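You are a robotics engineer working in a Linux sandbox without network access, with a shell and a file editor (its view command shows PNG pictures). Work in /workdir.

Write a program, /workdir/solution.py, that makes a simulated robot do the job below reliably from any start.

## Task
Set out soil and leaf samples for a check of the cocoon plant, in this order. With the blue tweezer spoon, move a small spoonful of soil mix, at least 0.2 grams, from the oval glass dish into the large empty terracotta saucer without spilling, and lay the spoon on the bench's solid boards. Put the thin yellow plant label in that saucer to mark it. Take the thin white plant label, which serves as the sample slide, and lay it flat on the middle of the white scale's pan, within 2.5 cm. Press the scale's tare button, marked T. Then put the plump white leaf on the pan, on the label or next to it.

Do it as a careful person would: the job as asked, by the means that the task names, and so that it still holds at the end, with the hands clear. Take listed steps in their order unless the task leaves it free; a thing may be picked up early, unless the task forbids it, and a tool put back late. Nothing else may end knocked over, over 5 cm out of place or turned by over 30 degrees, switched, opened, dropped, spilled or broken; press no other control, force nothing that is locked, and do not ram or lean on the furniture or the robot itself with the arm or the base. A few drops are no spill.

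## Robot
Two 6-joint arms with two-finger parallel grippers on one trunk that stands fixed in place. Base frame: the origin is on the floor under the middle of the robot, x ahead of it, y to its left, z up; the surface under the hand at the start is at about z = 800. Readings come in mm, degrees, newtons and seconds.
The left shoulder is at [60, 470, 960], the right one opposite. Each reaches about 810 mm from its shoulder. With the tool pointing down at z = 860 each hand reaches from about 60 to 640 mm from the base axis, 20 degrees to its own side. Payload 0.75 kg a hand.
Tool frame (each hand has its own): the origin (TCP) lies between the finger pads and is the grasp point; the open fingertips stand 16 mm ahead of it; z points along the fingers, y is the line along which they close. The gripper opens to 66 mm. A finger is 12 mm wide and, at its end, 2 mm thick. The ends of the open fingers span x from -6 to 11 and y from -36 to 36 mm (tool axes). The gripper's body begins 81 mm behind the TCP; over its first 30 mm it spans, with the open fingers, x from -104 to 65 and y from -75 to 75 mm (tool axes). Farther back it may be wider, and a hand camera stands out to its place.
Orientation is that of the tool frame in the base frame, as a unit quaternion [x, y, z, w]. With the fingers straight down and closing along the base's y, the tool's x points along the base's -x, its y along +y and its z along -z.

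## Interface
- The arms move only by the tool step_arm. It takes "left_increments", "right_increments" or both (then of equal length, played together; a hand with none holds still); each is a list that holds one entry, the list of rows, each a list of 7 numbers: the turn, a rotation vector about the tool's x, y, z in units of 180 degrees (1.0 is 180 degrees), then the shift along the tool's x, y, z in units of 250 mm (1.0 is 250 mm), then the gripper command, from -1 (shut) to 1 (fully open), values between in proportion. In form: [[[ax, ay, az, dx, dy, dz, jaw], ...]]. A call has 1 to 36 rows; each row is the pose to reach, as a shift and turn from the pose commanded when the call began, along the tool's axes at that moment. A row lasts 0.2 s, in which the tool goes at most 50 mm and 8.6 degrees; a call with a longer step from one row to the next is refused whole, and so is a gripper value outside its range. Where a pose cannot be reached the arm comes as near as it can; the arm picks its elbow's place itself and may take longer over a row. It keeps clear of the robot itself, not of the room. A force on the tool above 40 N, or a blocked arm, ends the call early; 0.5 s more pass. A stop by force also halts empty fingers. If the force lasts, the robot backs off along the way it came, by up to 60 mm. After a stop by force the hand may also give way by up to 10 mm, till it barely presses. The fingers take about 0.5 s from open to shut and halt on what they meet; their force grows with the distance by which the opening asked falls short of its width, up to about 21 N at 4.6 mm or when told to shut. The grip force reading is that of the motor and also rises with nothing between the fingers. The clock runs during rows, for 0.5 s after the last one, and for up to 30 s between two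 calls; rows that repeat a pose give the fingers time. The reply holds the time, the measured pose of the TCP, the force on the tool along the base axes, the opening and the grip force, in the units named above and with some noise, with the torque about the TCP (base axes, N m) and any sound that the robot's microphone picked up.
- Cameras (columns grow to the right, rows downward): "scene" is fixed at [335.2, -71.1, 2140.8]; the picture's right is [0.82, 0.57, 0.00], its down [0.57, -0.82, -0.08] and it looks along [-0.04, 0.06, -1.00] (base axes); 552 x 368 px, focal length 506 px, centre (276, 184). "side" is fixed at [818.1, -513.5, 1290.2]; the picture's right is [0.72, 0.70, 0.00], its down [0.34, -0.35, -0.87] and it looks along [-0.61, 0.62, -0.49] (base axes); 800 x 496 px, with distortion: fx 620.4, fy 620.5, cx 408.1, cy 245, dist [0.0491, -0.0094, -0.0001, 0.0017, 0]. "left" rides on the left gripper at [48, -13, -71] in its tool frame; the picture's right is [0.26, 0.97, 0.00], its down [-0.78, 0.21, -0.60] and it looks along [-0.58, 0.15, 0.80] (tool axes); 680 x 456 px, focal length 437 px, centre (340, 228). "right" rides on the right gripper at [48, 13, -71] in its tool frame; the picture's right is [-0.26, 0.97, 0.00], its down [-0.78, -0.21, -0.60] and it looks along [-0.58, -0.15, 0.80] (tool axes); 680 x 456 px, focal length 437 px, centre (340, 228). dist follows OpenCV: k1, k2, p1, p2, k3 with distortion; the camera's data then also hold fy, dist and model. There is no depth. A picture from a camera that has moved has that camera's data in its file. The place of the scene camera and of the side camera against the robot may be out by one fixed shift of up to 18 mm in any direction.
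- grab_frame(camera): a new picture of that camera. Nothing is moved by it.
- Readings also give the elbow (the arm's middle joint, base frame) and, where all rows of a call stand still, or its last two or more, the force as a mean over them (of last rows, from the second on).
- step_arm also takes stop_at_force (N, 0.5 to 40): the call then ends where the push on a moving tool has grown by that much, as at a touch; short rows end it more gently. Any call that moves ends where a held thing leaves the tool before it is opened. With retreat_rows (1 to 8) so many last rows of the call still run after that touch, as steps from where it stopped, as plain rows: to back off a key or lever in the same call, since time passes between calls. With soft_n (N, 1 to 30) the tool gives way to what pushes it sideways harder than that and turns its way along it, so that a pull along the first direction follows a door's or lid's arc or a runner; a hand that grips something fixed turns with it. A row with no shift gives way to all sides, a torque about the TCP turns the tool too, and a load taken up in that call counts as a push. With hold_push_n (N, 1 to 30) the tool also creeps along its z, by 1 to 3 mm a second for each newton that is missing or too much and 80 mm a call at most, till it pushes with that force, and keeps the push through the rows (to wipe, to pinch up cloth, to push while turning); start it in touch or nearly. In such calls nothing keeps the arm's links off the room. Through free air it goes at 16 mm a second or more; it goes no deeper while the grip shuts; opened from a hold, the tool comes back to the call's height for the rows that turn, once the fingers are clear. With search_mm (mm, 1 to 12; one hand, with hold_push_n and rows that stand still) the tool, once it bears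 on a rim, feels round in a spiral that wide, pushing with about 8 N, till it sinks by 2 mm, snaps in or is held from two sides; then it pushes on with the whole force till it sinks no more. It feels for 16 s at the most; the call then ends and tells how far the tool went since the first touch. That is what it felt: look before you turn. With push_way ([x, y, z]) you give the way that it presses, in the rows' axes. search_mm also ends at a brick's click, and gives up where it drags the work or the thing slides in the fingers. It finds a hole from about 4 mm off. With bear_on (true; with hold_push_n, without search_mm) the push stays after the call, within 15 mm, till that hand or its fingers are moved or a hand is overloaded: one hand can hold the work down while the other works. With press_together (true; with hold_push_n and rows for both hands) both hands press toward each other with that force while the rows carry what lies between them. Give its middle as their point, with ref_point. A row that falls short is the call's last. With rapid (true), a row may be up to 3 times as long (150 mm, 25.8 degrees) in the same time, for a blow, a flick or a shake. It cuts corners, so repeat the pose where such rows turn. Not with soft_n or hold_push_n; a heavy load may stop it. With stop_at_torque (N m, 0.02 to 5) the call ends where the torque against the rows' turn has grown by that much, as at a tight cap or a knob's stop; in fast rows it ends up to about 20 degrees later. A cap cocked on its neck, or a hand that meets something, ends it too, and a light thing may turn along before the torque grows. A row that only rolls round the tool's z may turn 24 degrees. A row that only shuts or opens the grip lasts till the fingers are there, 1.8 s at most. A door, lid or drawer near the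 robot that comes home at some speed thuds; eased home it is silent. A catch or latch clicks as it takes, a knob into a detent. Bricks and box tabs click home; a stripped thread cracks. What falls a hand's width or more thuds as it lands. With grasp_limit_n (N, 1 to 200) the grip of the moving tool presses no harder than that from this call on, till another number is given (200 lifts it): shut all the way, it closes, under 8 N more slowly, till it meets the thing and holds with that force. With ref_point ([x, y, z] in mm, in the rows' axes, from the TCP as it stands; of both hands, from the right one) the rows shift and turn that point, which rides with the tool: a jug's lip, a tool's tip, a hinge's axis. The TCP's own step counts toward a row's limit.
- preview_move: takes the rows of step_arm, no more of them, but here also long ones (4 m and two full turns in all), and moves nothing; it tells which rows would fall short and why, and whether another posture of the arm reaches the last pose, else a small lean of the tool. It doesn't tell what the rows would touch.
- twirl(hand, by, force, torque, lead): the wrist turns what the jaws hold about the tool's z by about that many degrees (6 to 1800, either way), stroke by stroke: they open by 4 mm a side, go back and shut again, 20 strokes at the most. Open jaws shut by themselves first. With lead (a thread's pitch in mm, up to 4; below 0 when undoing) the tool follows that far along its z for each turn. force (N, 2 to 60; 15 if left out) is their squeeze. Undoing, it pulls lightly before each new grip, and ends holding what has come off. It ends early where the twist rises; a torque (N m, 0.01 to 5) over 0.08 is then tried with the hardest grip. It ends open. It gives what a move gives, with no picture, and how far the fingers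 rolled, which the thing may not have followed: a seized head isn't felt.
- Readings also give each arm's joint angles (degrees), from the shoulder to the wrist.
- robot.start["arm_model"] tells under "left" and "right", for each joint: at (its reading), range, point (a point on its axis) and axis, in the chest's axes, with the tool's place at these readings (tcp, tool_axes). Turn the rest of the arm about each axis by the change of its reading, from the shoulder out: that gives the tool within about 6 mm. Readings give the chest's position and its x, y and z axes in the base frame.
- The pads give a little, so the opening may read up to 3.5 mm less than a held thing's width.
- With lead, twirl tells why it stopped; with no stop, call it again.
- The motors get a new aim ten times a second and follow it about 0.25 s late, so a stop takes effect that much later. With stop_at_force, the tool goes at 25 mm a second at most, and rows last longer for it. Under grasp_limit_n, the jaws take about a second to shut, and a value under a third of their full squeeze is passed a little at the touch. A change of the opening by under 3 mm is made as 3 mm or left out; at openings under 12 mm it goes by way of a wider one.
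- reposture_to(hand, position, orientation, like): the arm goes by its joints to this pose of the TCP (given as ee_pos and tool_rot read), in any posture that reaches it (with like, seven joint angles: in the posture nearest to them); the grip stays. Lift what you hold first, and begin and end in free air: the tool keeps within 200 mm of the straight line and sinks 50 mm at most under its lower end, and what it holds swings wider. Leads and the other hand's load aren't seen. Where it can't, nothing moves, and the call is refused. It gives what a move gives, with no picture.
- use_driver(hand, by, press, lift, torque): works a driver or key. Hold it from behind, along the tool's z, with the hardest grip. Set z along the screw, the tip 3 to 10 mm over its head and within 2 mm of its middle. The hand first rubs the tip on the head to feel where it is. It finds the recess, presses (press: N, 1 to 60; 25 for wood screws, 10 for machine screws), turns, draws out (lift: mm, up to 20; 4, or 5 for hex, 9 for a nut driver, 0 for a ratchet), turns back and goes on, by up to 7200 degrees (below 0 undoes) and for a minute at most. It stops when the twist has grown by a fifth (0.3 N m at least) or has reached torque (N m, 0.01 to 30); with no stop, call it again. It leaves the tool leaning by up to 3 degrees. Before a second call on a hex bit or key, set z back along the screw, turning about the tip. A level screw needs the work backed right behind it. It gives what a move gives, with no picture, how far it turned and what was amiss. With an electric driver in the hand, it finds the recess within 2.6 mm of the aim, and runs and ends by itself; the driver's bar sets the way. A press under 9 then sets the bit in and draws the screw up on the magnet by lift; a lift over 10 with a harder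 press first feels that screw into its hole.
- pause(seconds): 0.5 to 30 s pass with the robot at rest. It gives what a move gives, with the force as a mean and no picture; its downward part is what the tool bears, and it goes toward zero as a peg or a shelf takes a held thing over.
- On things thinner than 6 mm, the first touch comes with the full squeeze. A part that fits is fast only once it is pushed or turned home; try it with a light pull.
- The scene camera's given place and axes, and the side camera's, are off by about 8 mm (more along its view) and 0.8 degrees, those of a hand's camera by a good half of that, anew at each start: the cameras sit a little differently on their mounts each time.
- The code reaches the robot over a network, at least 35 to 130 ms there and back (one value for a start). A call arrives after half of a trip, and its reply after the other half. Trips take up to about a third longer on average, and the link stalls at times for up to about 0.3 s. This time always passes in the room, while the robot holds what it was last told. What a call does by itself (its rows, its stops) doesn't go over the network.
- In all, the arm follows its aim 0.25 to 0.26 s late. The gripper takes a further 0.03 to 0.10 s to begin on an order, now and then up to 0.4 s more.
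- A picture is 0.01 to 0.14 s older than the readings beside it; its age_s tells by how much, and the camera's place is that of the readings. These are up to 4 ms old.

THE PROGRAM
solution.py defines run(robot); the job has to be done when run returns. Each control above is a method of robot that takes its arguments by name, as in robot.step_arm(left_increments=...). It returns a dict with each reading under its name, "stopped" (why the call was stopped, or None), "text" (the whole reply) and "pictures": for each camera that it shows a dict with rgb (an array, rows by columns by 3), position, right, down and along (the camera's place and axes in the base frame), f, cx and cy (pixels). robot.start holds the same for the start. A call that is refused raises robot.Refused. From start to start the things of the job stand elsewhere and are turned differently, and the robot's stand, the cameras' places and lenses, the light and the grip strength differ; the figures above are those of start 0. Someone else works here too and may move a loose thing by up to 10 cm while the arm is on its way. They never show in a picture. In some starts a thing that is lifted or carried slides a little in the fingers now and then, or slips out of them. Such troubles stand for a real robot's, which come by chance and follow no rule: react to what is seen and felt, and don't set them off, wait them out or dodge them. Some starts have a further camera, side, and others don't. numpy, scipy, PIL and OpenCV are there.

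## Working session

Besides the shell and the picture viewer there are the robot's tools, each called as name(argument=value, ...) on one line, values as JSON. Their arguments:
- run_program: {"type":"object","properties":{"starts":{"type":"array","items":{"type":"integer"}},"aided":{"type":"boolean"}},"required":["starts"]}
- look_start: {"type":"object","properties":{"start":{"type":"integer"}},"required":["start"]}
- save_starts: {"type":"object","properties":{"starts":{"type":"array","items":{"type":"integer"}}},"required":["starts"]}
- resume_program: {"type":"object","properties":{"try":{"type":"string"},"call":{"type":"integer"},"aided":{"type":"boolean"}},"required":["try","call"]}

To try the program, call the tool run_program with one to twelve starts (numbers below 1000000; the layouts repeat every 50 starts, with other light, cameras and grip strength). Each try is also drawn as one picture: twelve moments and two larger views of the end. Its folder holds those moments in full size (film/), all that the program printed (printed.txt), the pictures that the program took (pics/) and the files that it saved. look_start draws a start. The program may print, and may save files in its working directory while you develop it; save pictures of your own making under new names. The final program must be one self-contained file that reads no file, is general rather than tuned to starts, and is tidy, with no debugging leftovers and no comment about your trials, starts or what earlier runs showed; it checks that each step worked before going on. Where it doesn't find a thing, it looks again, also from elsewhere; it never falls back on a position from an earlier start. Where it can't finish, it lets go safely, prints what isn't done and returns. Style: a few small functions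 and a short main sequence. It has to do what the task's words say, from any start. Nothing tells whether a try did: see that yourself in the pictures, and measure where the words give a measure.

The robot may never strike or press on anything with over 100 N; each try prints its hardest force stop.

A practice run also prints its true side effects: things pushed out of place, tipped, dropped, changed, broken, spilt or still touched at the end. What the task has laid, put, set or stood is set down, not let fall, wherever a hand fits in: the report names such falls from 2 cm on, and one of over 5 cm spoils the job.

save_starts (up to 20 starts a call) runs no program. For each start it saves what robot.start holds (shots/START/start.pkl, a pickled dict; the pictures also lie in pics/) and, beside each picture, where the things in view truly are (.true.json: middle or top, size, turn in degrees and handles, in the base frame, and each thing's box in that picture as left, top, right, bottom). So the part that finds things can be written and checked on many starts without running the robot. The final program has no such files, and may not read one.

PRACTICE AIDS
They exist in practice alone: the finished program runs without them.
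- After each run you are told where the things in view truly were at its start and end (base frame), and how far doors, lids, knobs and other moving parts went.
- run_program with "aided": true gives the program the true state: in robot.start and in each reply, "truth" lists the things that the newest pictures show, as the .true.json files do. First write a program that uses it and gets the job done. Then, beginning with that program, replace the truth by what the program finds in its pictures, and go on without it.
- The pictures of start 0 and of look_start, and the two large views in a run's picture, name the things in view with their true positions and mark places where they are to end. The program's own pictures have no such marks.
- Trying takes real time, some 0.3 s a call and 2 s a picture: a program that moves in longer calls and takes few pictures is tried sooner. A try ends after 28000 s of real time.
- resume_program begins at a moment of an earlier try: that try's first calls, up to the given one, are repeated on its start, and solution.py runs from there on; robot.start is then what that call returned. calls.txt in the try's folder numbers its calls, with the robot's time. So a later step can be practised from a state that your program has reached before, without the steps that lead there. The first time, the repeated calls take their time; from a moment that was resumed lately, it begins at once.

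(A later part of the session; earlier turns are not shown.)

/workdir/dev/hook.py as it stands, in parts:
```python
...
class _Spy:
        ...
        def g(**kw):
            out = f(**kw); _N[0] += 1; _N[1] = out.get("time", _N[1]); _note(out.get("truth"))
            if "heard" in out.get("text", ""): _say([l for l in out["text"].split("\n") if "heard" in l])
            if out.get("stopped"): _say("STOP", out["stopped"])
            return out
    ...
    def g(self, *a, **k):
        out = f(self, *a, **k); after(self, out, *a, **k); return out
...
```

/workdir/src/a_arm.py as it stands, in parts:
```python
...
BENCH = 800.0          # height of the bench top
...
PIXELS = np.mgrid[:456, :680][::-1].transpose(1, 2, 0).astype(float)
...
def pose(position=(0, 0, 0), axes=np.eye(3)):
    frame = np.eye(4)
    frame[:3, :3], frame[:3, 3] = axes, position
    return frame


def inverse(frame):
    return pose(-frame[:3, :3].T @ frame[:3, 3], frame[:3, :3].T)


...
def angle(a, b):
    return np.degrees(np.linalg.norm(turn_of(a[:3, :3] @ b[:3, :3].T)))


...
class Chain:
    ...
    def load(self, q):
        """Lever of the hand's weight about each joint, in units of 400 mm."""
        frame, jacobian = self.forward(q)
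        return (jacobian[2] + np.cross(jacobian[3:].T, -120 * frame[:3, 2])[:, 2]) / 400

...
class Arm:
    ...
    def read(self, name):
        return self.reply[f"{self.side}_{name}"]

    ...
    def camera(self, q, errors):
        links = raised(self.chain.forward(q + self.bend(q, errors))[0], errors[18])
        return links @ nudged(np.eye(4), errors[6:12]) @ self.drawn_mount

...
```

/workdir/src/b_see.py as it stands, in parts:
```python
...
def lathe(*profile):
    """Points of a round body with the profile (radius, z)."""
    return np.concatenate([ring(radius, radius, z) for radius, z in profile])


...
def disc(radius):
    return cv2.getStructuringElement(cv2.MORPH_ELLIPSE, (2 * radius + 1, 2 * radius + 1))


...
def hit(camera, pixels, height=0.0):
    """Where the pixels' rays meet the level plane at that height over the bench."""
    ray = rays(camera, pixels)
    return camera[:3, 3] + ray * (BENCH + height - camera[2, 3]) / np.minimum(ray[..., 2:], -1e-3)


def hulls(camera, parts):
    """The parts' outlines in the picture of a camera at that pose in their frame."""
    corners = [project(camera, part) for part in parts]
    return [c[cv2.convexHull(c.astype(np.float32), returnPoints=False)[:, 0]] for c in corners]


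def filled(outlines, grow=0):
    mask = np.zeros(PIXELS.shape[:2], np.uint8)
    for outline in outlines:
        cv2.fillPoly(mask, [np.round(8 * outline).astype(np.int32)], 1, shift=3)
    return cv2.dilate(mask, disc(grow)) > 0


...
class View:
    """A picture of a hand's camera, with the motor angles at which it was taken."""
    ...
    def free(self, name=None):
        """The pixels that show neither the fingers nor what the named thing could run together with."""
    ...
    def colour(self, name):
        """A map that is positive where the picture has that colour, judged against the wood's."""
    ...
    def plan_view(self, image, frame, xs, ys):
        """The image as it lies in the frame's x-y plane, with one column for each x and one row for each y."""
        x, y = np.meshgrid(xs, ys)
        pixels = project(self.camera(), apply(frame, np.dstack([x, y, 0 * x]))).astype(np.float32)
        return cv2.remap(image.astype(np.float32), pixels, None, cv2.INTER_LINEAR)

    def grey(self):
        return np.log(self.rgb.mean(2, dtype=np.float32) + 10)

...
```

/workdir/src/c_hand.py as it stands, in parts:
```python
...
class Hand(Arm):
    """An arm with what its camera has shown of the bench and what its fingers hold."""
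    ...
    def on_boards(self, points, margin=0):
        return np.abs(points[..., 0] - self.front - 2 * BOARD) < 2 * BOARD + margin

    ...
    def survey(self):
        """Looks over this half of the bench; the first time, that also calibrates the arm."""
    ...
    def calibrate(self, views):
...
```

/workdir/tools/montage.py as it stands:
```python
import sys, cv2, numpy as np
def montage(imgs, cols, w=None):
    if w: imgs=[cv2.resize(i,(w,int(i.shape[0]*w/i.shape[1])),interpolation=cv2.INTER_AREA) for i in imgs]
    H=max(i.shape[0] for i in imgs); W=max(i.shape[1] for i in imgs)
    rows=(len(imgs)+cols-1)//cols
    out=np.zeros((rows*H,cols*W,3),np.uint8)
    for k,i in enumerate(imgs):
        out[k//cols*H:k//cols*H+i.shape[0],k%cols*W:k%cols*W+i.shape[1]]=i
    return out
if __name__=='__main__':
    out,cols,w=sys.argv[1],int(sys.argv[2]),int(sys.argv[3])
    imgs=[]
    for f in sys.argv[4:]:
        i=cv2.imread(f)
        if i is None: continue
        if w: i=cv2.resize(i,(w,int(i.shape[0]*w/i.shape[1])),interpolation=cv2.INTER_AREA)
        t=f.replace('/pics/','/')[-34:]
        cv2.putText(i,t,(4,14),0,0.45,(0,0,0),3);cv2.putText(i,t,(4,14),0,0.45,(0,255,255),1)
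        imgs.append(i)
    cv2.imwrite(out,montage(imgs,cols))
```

View /workdir/view/a.png

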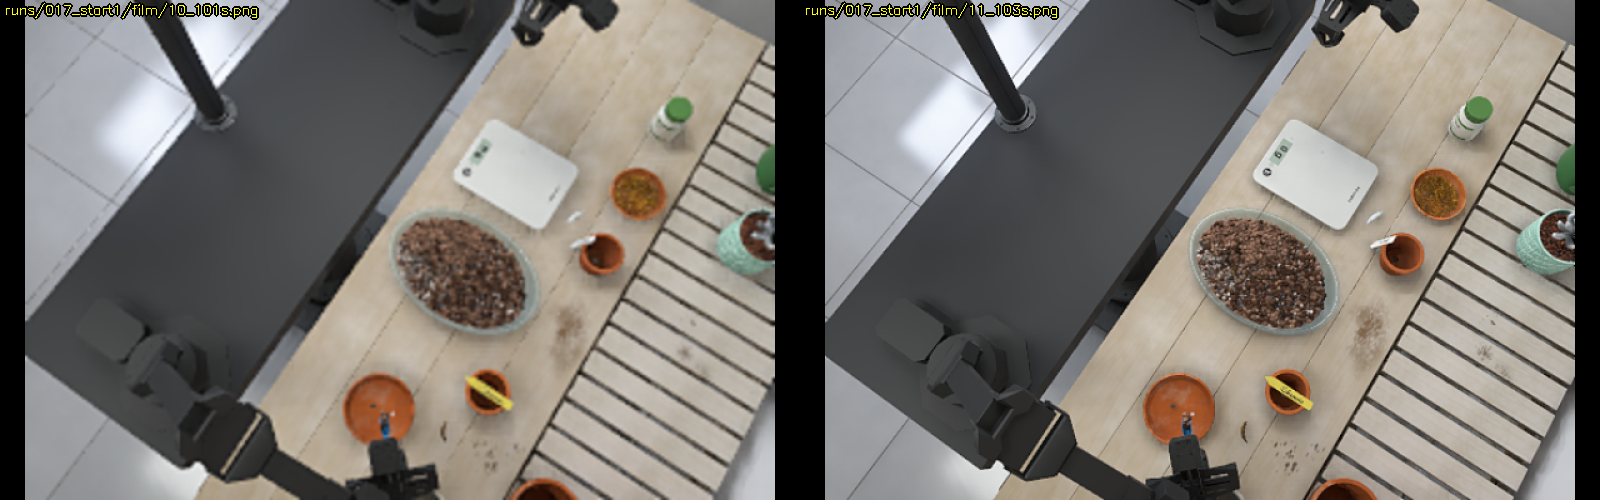

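View /workdir/view/b.png

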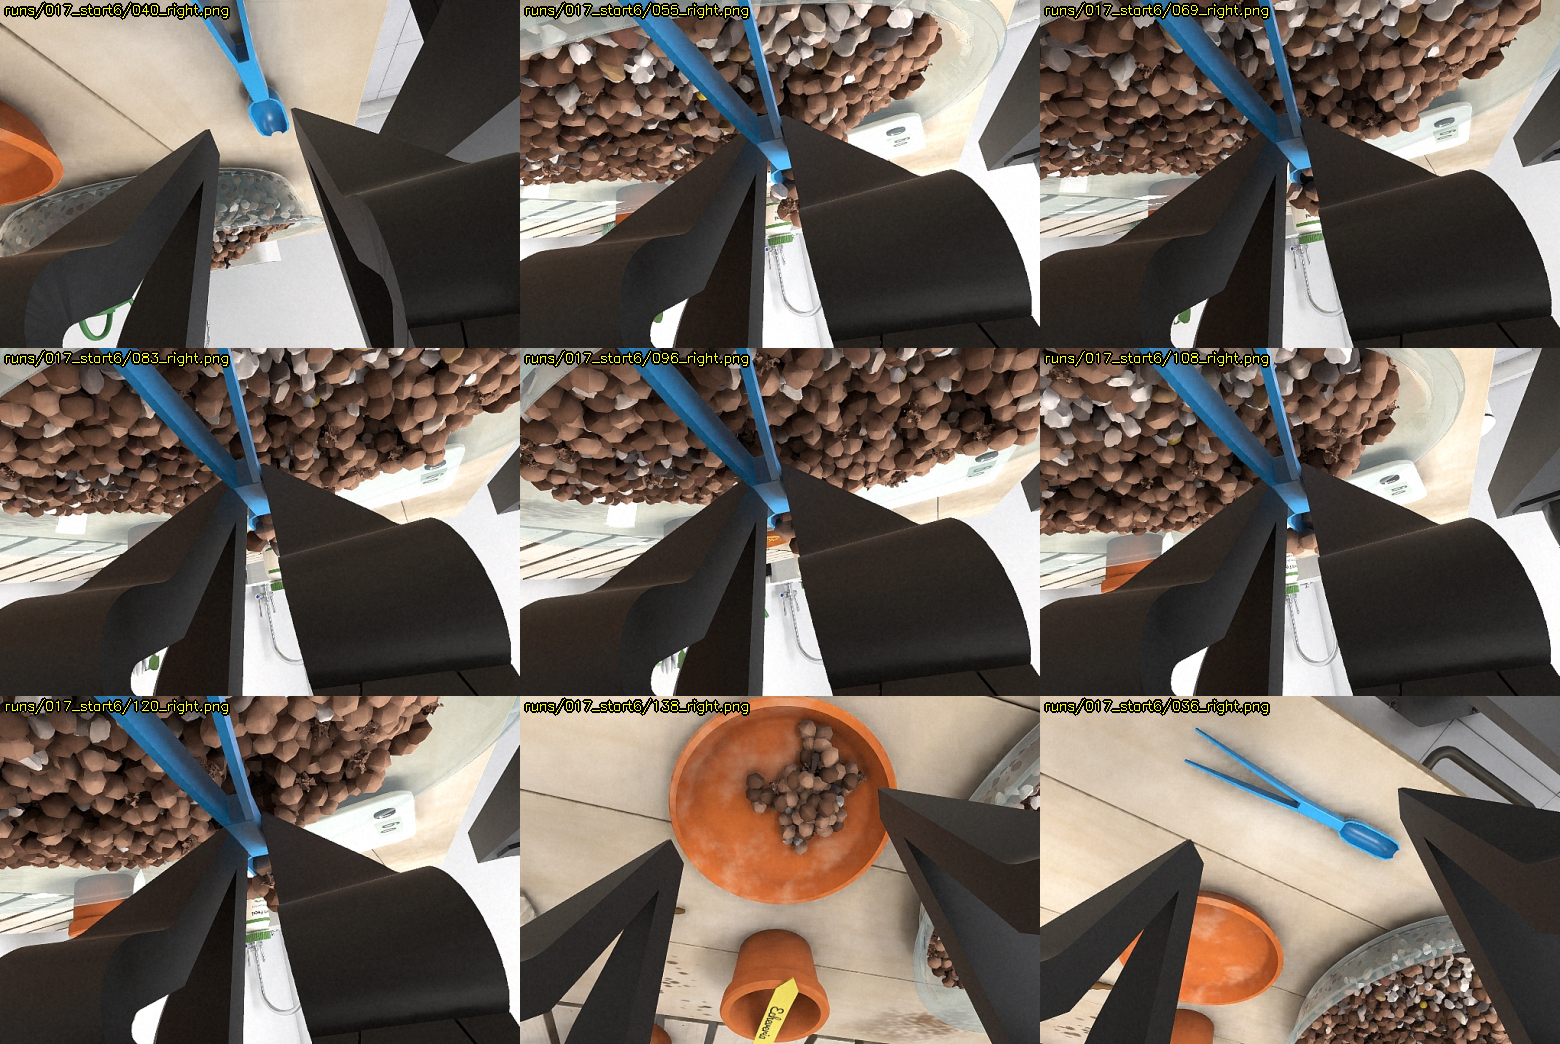

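```bash
cd /workdir && cat dev/load.py; ls runs/009_start0/pics | grep png | tr '\n' ' '; python3 tools/montage.py view/a.png 4 400 runs/017_start1/pics/{006,009,011,014,017,019,022,024,027,030}_right.png 2>&1 | tail -1; ls runs/017_start1/pics | grep right.png | tr '\n' ' '
```

```text
import glob,sys,time,pickle
sys.path.insert(0,'/workdir/tools'); from montage import montage
class Fake:
    def __init__(s,start): s.start=start
    def reposture_to(s,**k): return s.start
def load_start(n): return pickle.load(open(f'shots/{n}/start.pkl','rb'))
np.set_printoptions(precision=1,suppress=True,linewidth=200)
def surveys(pat='runs/009_start*/survey.pkl',sides=('right','left')):
    for f in sorted(glob.glob(pat)):
        st,L,G=pickle.load(open(f,'rb'))
        truth={}
        for t in st['truth']+[t for l in L for t in l['truth']]:
            if 'centre' in t: truth.setdefault((t['name'],t['centre'][1]>50 if t['name'] in('plant label','little terracotta pot') else 0),t)
        for side in sides:
            A=Arm(Fake(st),side); V=[View(A,l['pic']['rgb'],l['q'],66) for l in L if l['side']==side]
            yield f.split('start')[1].split('/')[0],A,V,truth
def draw(v,found=(),lines=()):
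    im=v.rgb[...,::-1].copy(); fr=v.free(); im[~fr]=im[~fr]//2+np.uint8([60,0,0])
    for f in found:
        for h in hulls(inverse(f.frame)@v.camera(),KINDS[f.name].parts): cv2.polylines(im,[np.round(h*8).astype(np.int32)],True,(0,160,0),1,cv2.LINE_AA,3)
        p=project(v.camera(),f.frame[:3,3]).astype(int); cv2.putText(im,f'{f.name} {f.match:.2f}',(int(p[0])-30,int(p[1])),0,.6,(255,0,0),2)
    for l in lines: cv2.line(im,tuple(map(int,l[0])),tuple(map(int,l[1])),(0,0,255),2)
    return im
000_left.png 000_right.png 000_scene.png 000_side.png 006_right.png 008_right.png 011_right.png 013_right.png 016_right.png 018_right.png 021_right.png 023_right.png 026_right.png 028_right.png 032_left.png 035_left.png 037_left.png 040_left.png 042_left.png 045_left.png 047_left.png 050_left.png 052_left.png 055_left.png 000_right.png 006_right.png 009_right.png 011_right.png 014_right.png 017_right.png 019_right.png 022_right.png 024_right.png 027_right.png 030_right.png 033_right.png 037_right.png 041_right.png 048_right.png 051_right.png 053_right.png 
```

View /workdir/view/a.png

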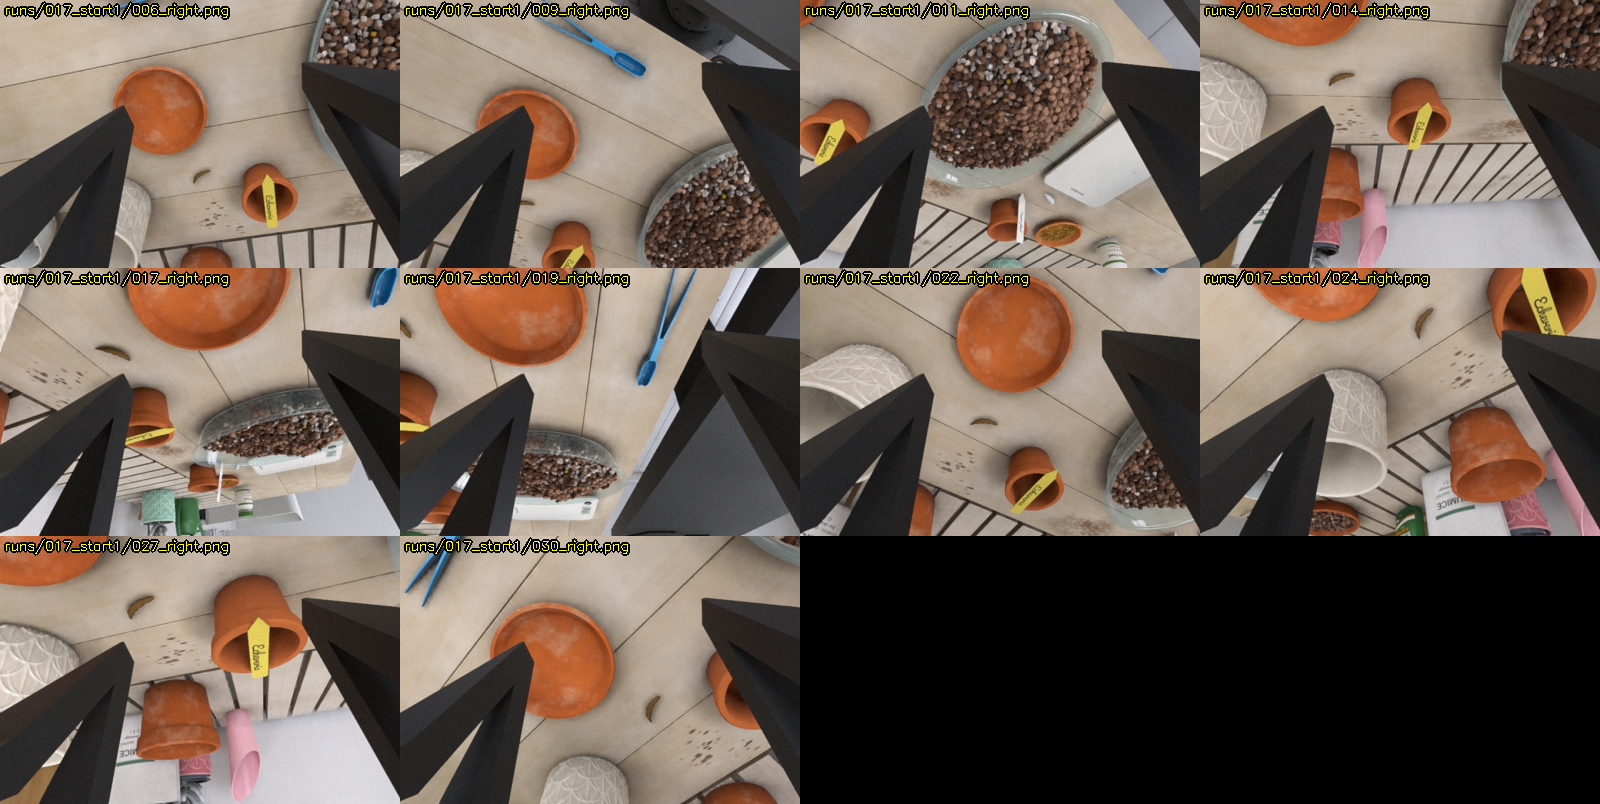

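```bash
cd /workdir && cat > /tmp/c1.py <<'E'
exec(open('/workdir/dev/off.py').read())
class F:
    def __init__(s,st): s.start=st
outs=[]
for f in sorted(glob.glob('runs/009_start*/survey.pkl')):
    st,L,G=pickle.load(open(f,'rb'))
    tr={t['name']:t for l in L for t in l['truth'] if 'centre' in t}
    h=Hand(F(st),'right',["saucer","pot"],[]); V=[View(h,l['pic']['rgb'],l['q'],66) for l in L if l['side']=='right']
    h.calibrate(V)
    c=tr['cream glazed pot']; fr=pose([*c['centre'][:2],800])
    pickle.dump((st,[(v.rgb,v.q) for v in V],h.errors,h.mount,h.wood,h.front,tr),open('/tmp/sv_'+f.split('start')[1].split('/')[0]+'.pkl','wb'))
    S=[];W=[]
    for v in V:
        m=filled(hulls(inverse(fr)@v.camera(),[lathe((42,10),(50,105))]))&v.free()
        sm=cv2.GaussianBlur(v.rgb.astype(np.float32),(0,0),3); r,g,b=np.log((sm+6)/(h.wood+6)).transpose(2,0,1)
        w=(v.colour('wood')>0)&v.free()&~filled(hulls(inverse(fr)@v.camera(),[lathe((70,0),(70,125))]))&h.on_boards(hit(v.camera(),PIXELS),-10)
        S.append(np.c_[(b-r)[m],(r-g)[m],g[m]]); W.append(np.c_[(b-r)[w],(r-g)[w],g[w]])
    S=np.concatenate(S);W=np.concatenate(W); np.set_printoptions(precision=3)
    print(f[9:17],c.get('size'),'pot b-r',np.percentile(S[:,0],[5,25,50,95]),'g',np.percentile(S[:,2],[5,50,95]),'wood',np.percentile(W[:,0],[50,90,99]))
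E
python3 /tmp/c1.py
```

```text
start0/s [121.0, 119.0, 117.0] pot b-r [0.023 0.08  0.103 0.132] g [-0.426  0.085  0.215] wood [0.011 0.049 0.084]
start113 [121.0, 119.0, 117.0] pot b-r [0.005 0.023 0.036 0.07 ] g [-0.326  0.006  0.176] wood [0.008 0.052 0.092]
start125 [121.0, 119.0, 117.0] pot b-r [0.029 0.077 0.093 0.123] g [-0.275  0.076  0.222] wood [0.009 0.049 0.096]
start130 [121.0, 119.0, 117.0] pot b-r [0.038 0.077 0.09  0.112] g [-0.39   0.066  0.171] wood [0.011 0.047 0.077]
start16/ [121.0, 119.0, 117.0] pot b-r [0.017 0.034 0.046 0.088] g [-0.053  0.076  0.181] wood [0.011 0.056 0.093]
start245 [121.0, 119.0, 117.0] pot b-r [0.01  0.025 0.037 0.077] g [-0.315  0.008  0.135] wood [0.012 0.053 0.09 ]
start321 [121.0, 119.0, 117.0] pot b-r [0.039 0.059 0.068 0.096] g [-0.145  0.033  0.145] wood [0.011 0.052 0.096]
start6/s [121.0, 119.0, 117.0] pot b-r [0.029 0.052 0.065 0.115] g [-0.257  0.008  0.162] wood [0.01  0.061 0.098]
start8/s [121.0, 119.0, 117.0] pot b-r [0.035 0.053 0.064 0.095] g [-0.339 -0.023  0.089] wood [0.008 0.053 0.094]
start9/s [121.0, 119.0, 117.0] pot b-r [0.032 0.062 0.075 0.1  ] g [-0.261 -0.006  0.149] wood [0.008 0.048 0.093]
```

```bash
cd /workdir && cat > /tmp/c2.py <<'E'
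exec(open('/workdir/dev/off.py').read())
class F:
    def __init__(s,st): s.start=st
def rims(views, radius, height):
    xs, ys = np.arange(200, 760, 2.0), np.arange(-700, 700, 2.0)
    level, votes = pose([0, 0, BENCH + height]), 0
    spoke = np.add.outer(1j * np.arange(-70, 71, 2), np.arange(-70, 71, 2))
    kernel = np.exp(-2j * np.angle(spoke) - ((np.abs(spoke) - radius) / 4) ** 2)
    for view in views:
        dy, dx = np.gradient(view.plan_view(cv2.GaussianBlur(view.grey(), (0, 0), 1.5), level, xs, ys))
        edge = (dx + 1j * dy) ** 2 / (dx ** 2 + dy ** 2 + 0.02 ** 2)
        votes += edge * (cv2.erode(view.plan_view(view.free(), level, xs, ys), disc(1)) > 0.99)
    from scipy.signal import fftconvolve
    return xs,ys,fftconvolve(votes, kernel, "same").real/np.abs(kernel).sum()
ims=[]
for f in sorted(glob.glob('/tmp/sv_*.pkl')):
    st,D,errors,mount,wood,front,tr=pickle.load(open(f,'rb'))
    h=Hand(F(st),'right',[],[]); h.errors,h.mount,h.wood,h.front=errors,mount,wood,front
    V=[View(h,rgb,q,66) for rgb,q in D]; c=tr['cream glazed pot']['centre']
    out=f[8:-4]
    for R,H in ((56,117),(58,117),(54,117)):
        xs,ys,S=rims(V,R,H); S=S*h.on_boards(xs[:,None],-30)[None]
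        i,j=np.unravel_index(S.argmax(),S.shape); X,Y=np.meshgrid(xs,ys); far=np.hypot(X-c[0],Y-c[1])>25
        out+='  | %.0f %.0f  %.2f / %.2f'%(xs[j]-c[0],ys[i]-c[1],S[~far].max(),S[far].max())
    print(out)
E
python3 /tmp/c2.py
```

```text
0  | 1 1  1.75 / 0.68  | 3 -1  1.74 / 0.65  | 1 3  1.65 / 0.70
113  | 1 3  0.85 / 0.77  | 1 1  0.82 / 0.81  | -1 5  0.80 / 0.76
125  | 3 3  1.57 / 0.77  | 3 1  1.63 / 0.75  | 1 3  1.43 / 0.75
130  | 3 1  1.81 / 0.75  | 3 1  1.76 / 0.70  | 1 3  1.76 / 0.79
16  | 1 1  0.80 / 0.72  | 1 -1  0.81 / 0.71  | -195 239  0.68 / 0.80
245  | -207 247  0.72 / 0.74  | -191 243  0.72 / 0.80  | 45 159  0.69 / 0.79
321  | 7 -1  1.05 / 0.78  | 7 -1  1.06 / 0.81  | 5 1  0.97 / 0.69
6  | -59 229  0.48 / 0.82  | -61 225  0.48 / 0.82  | -59 233  0.46 / 0.83
8  | -189 231  0.66 / 0.72  | -63 225  0.66 / 0.66  | -189 229  0.61 / 0.78
9  | 1 -1  0.96 / 0.72  | 1 -1  0.94 / 0.68  | 1 1  0.92 / 0.81
```

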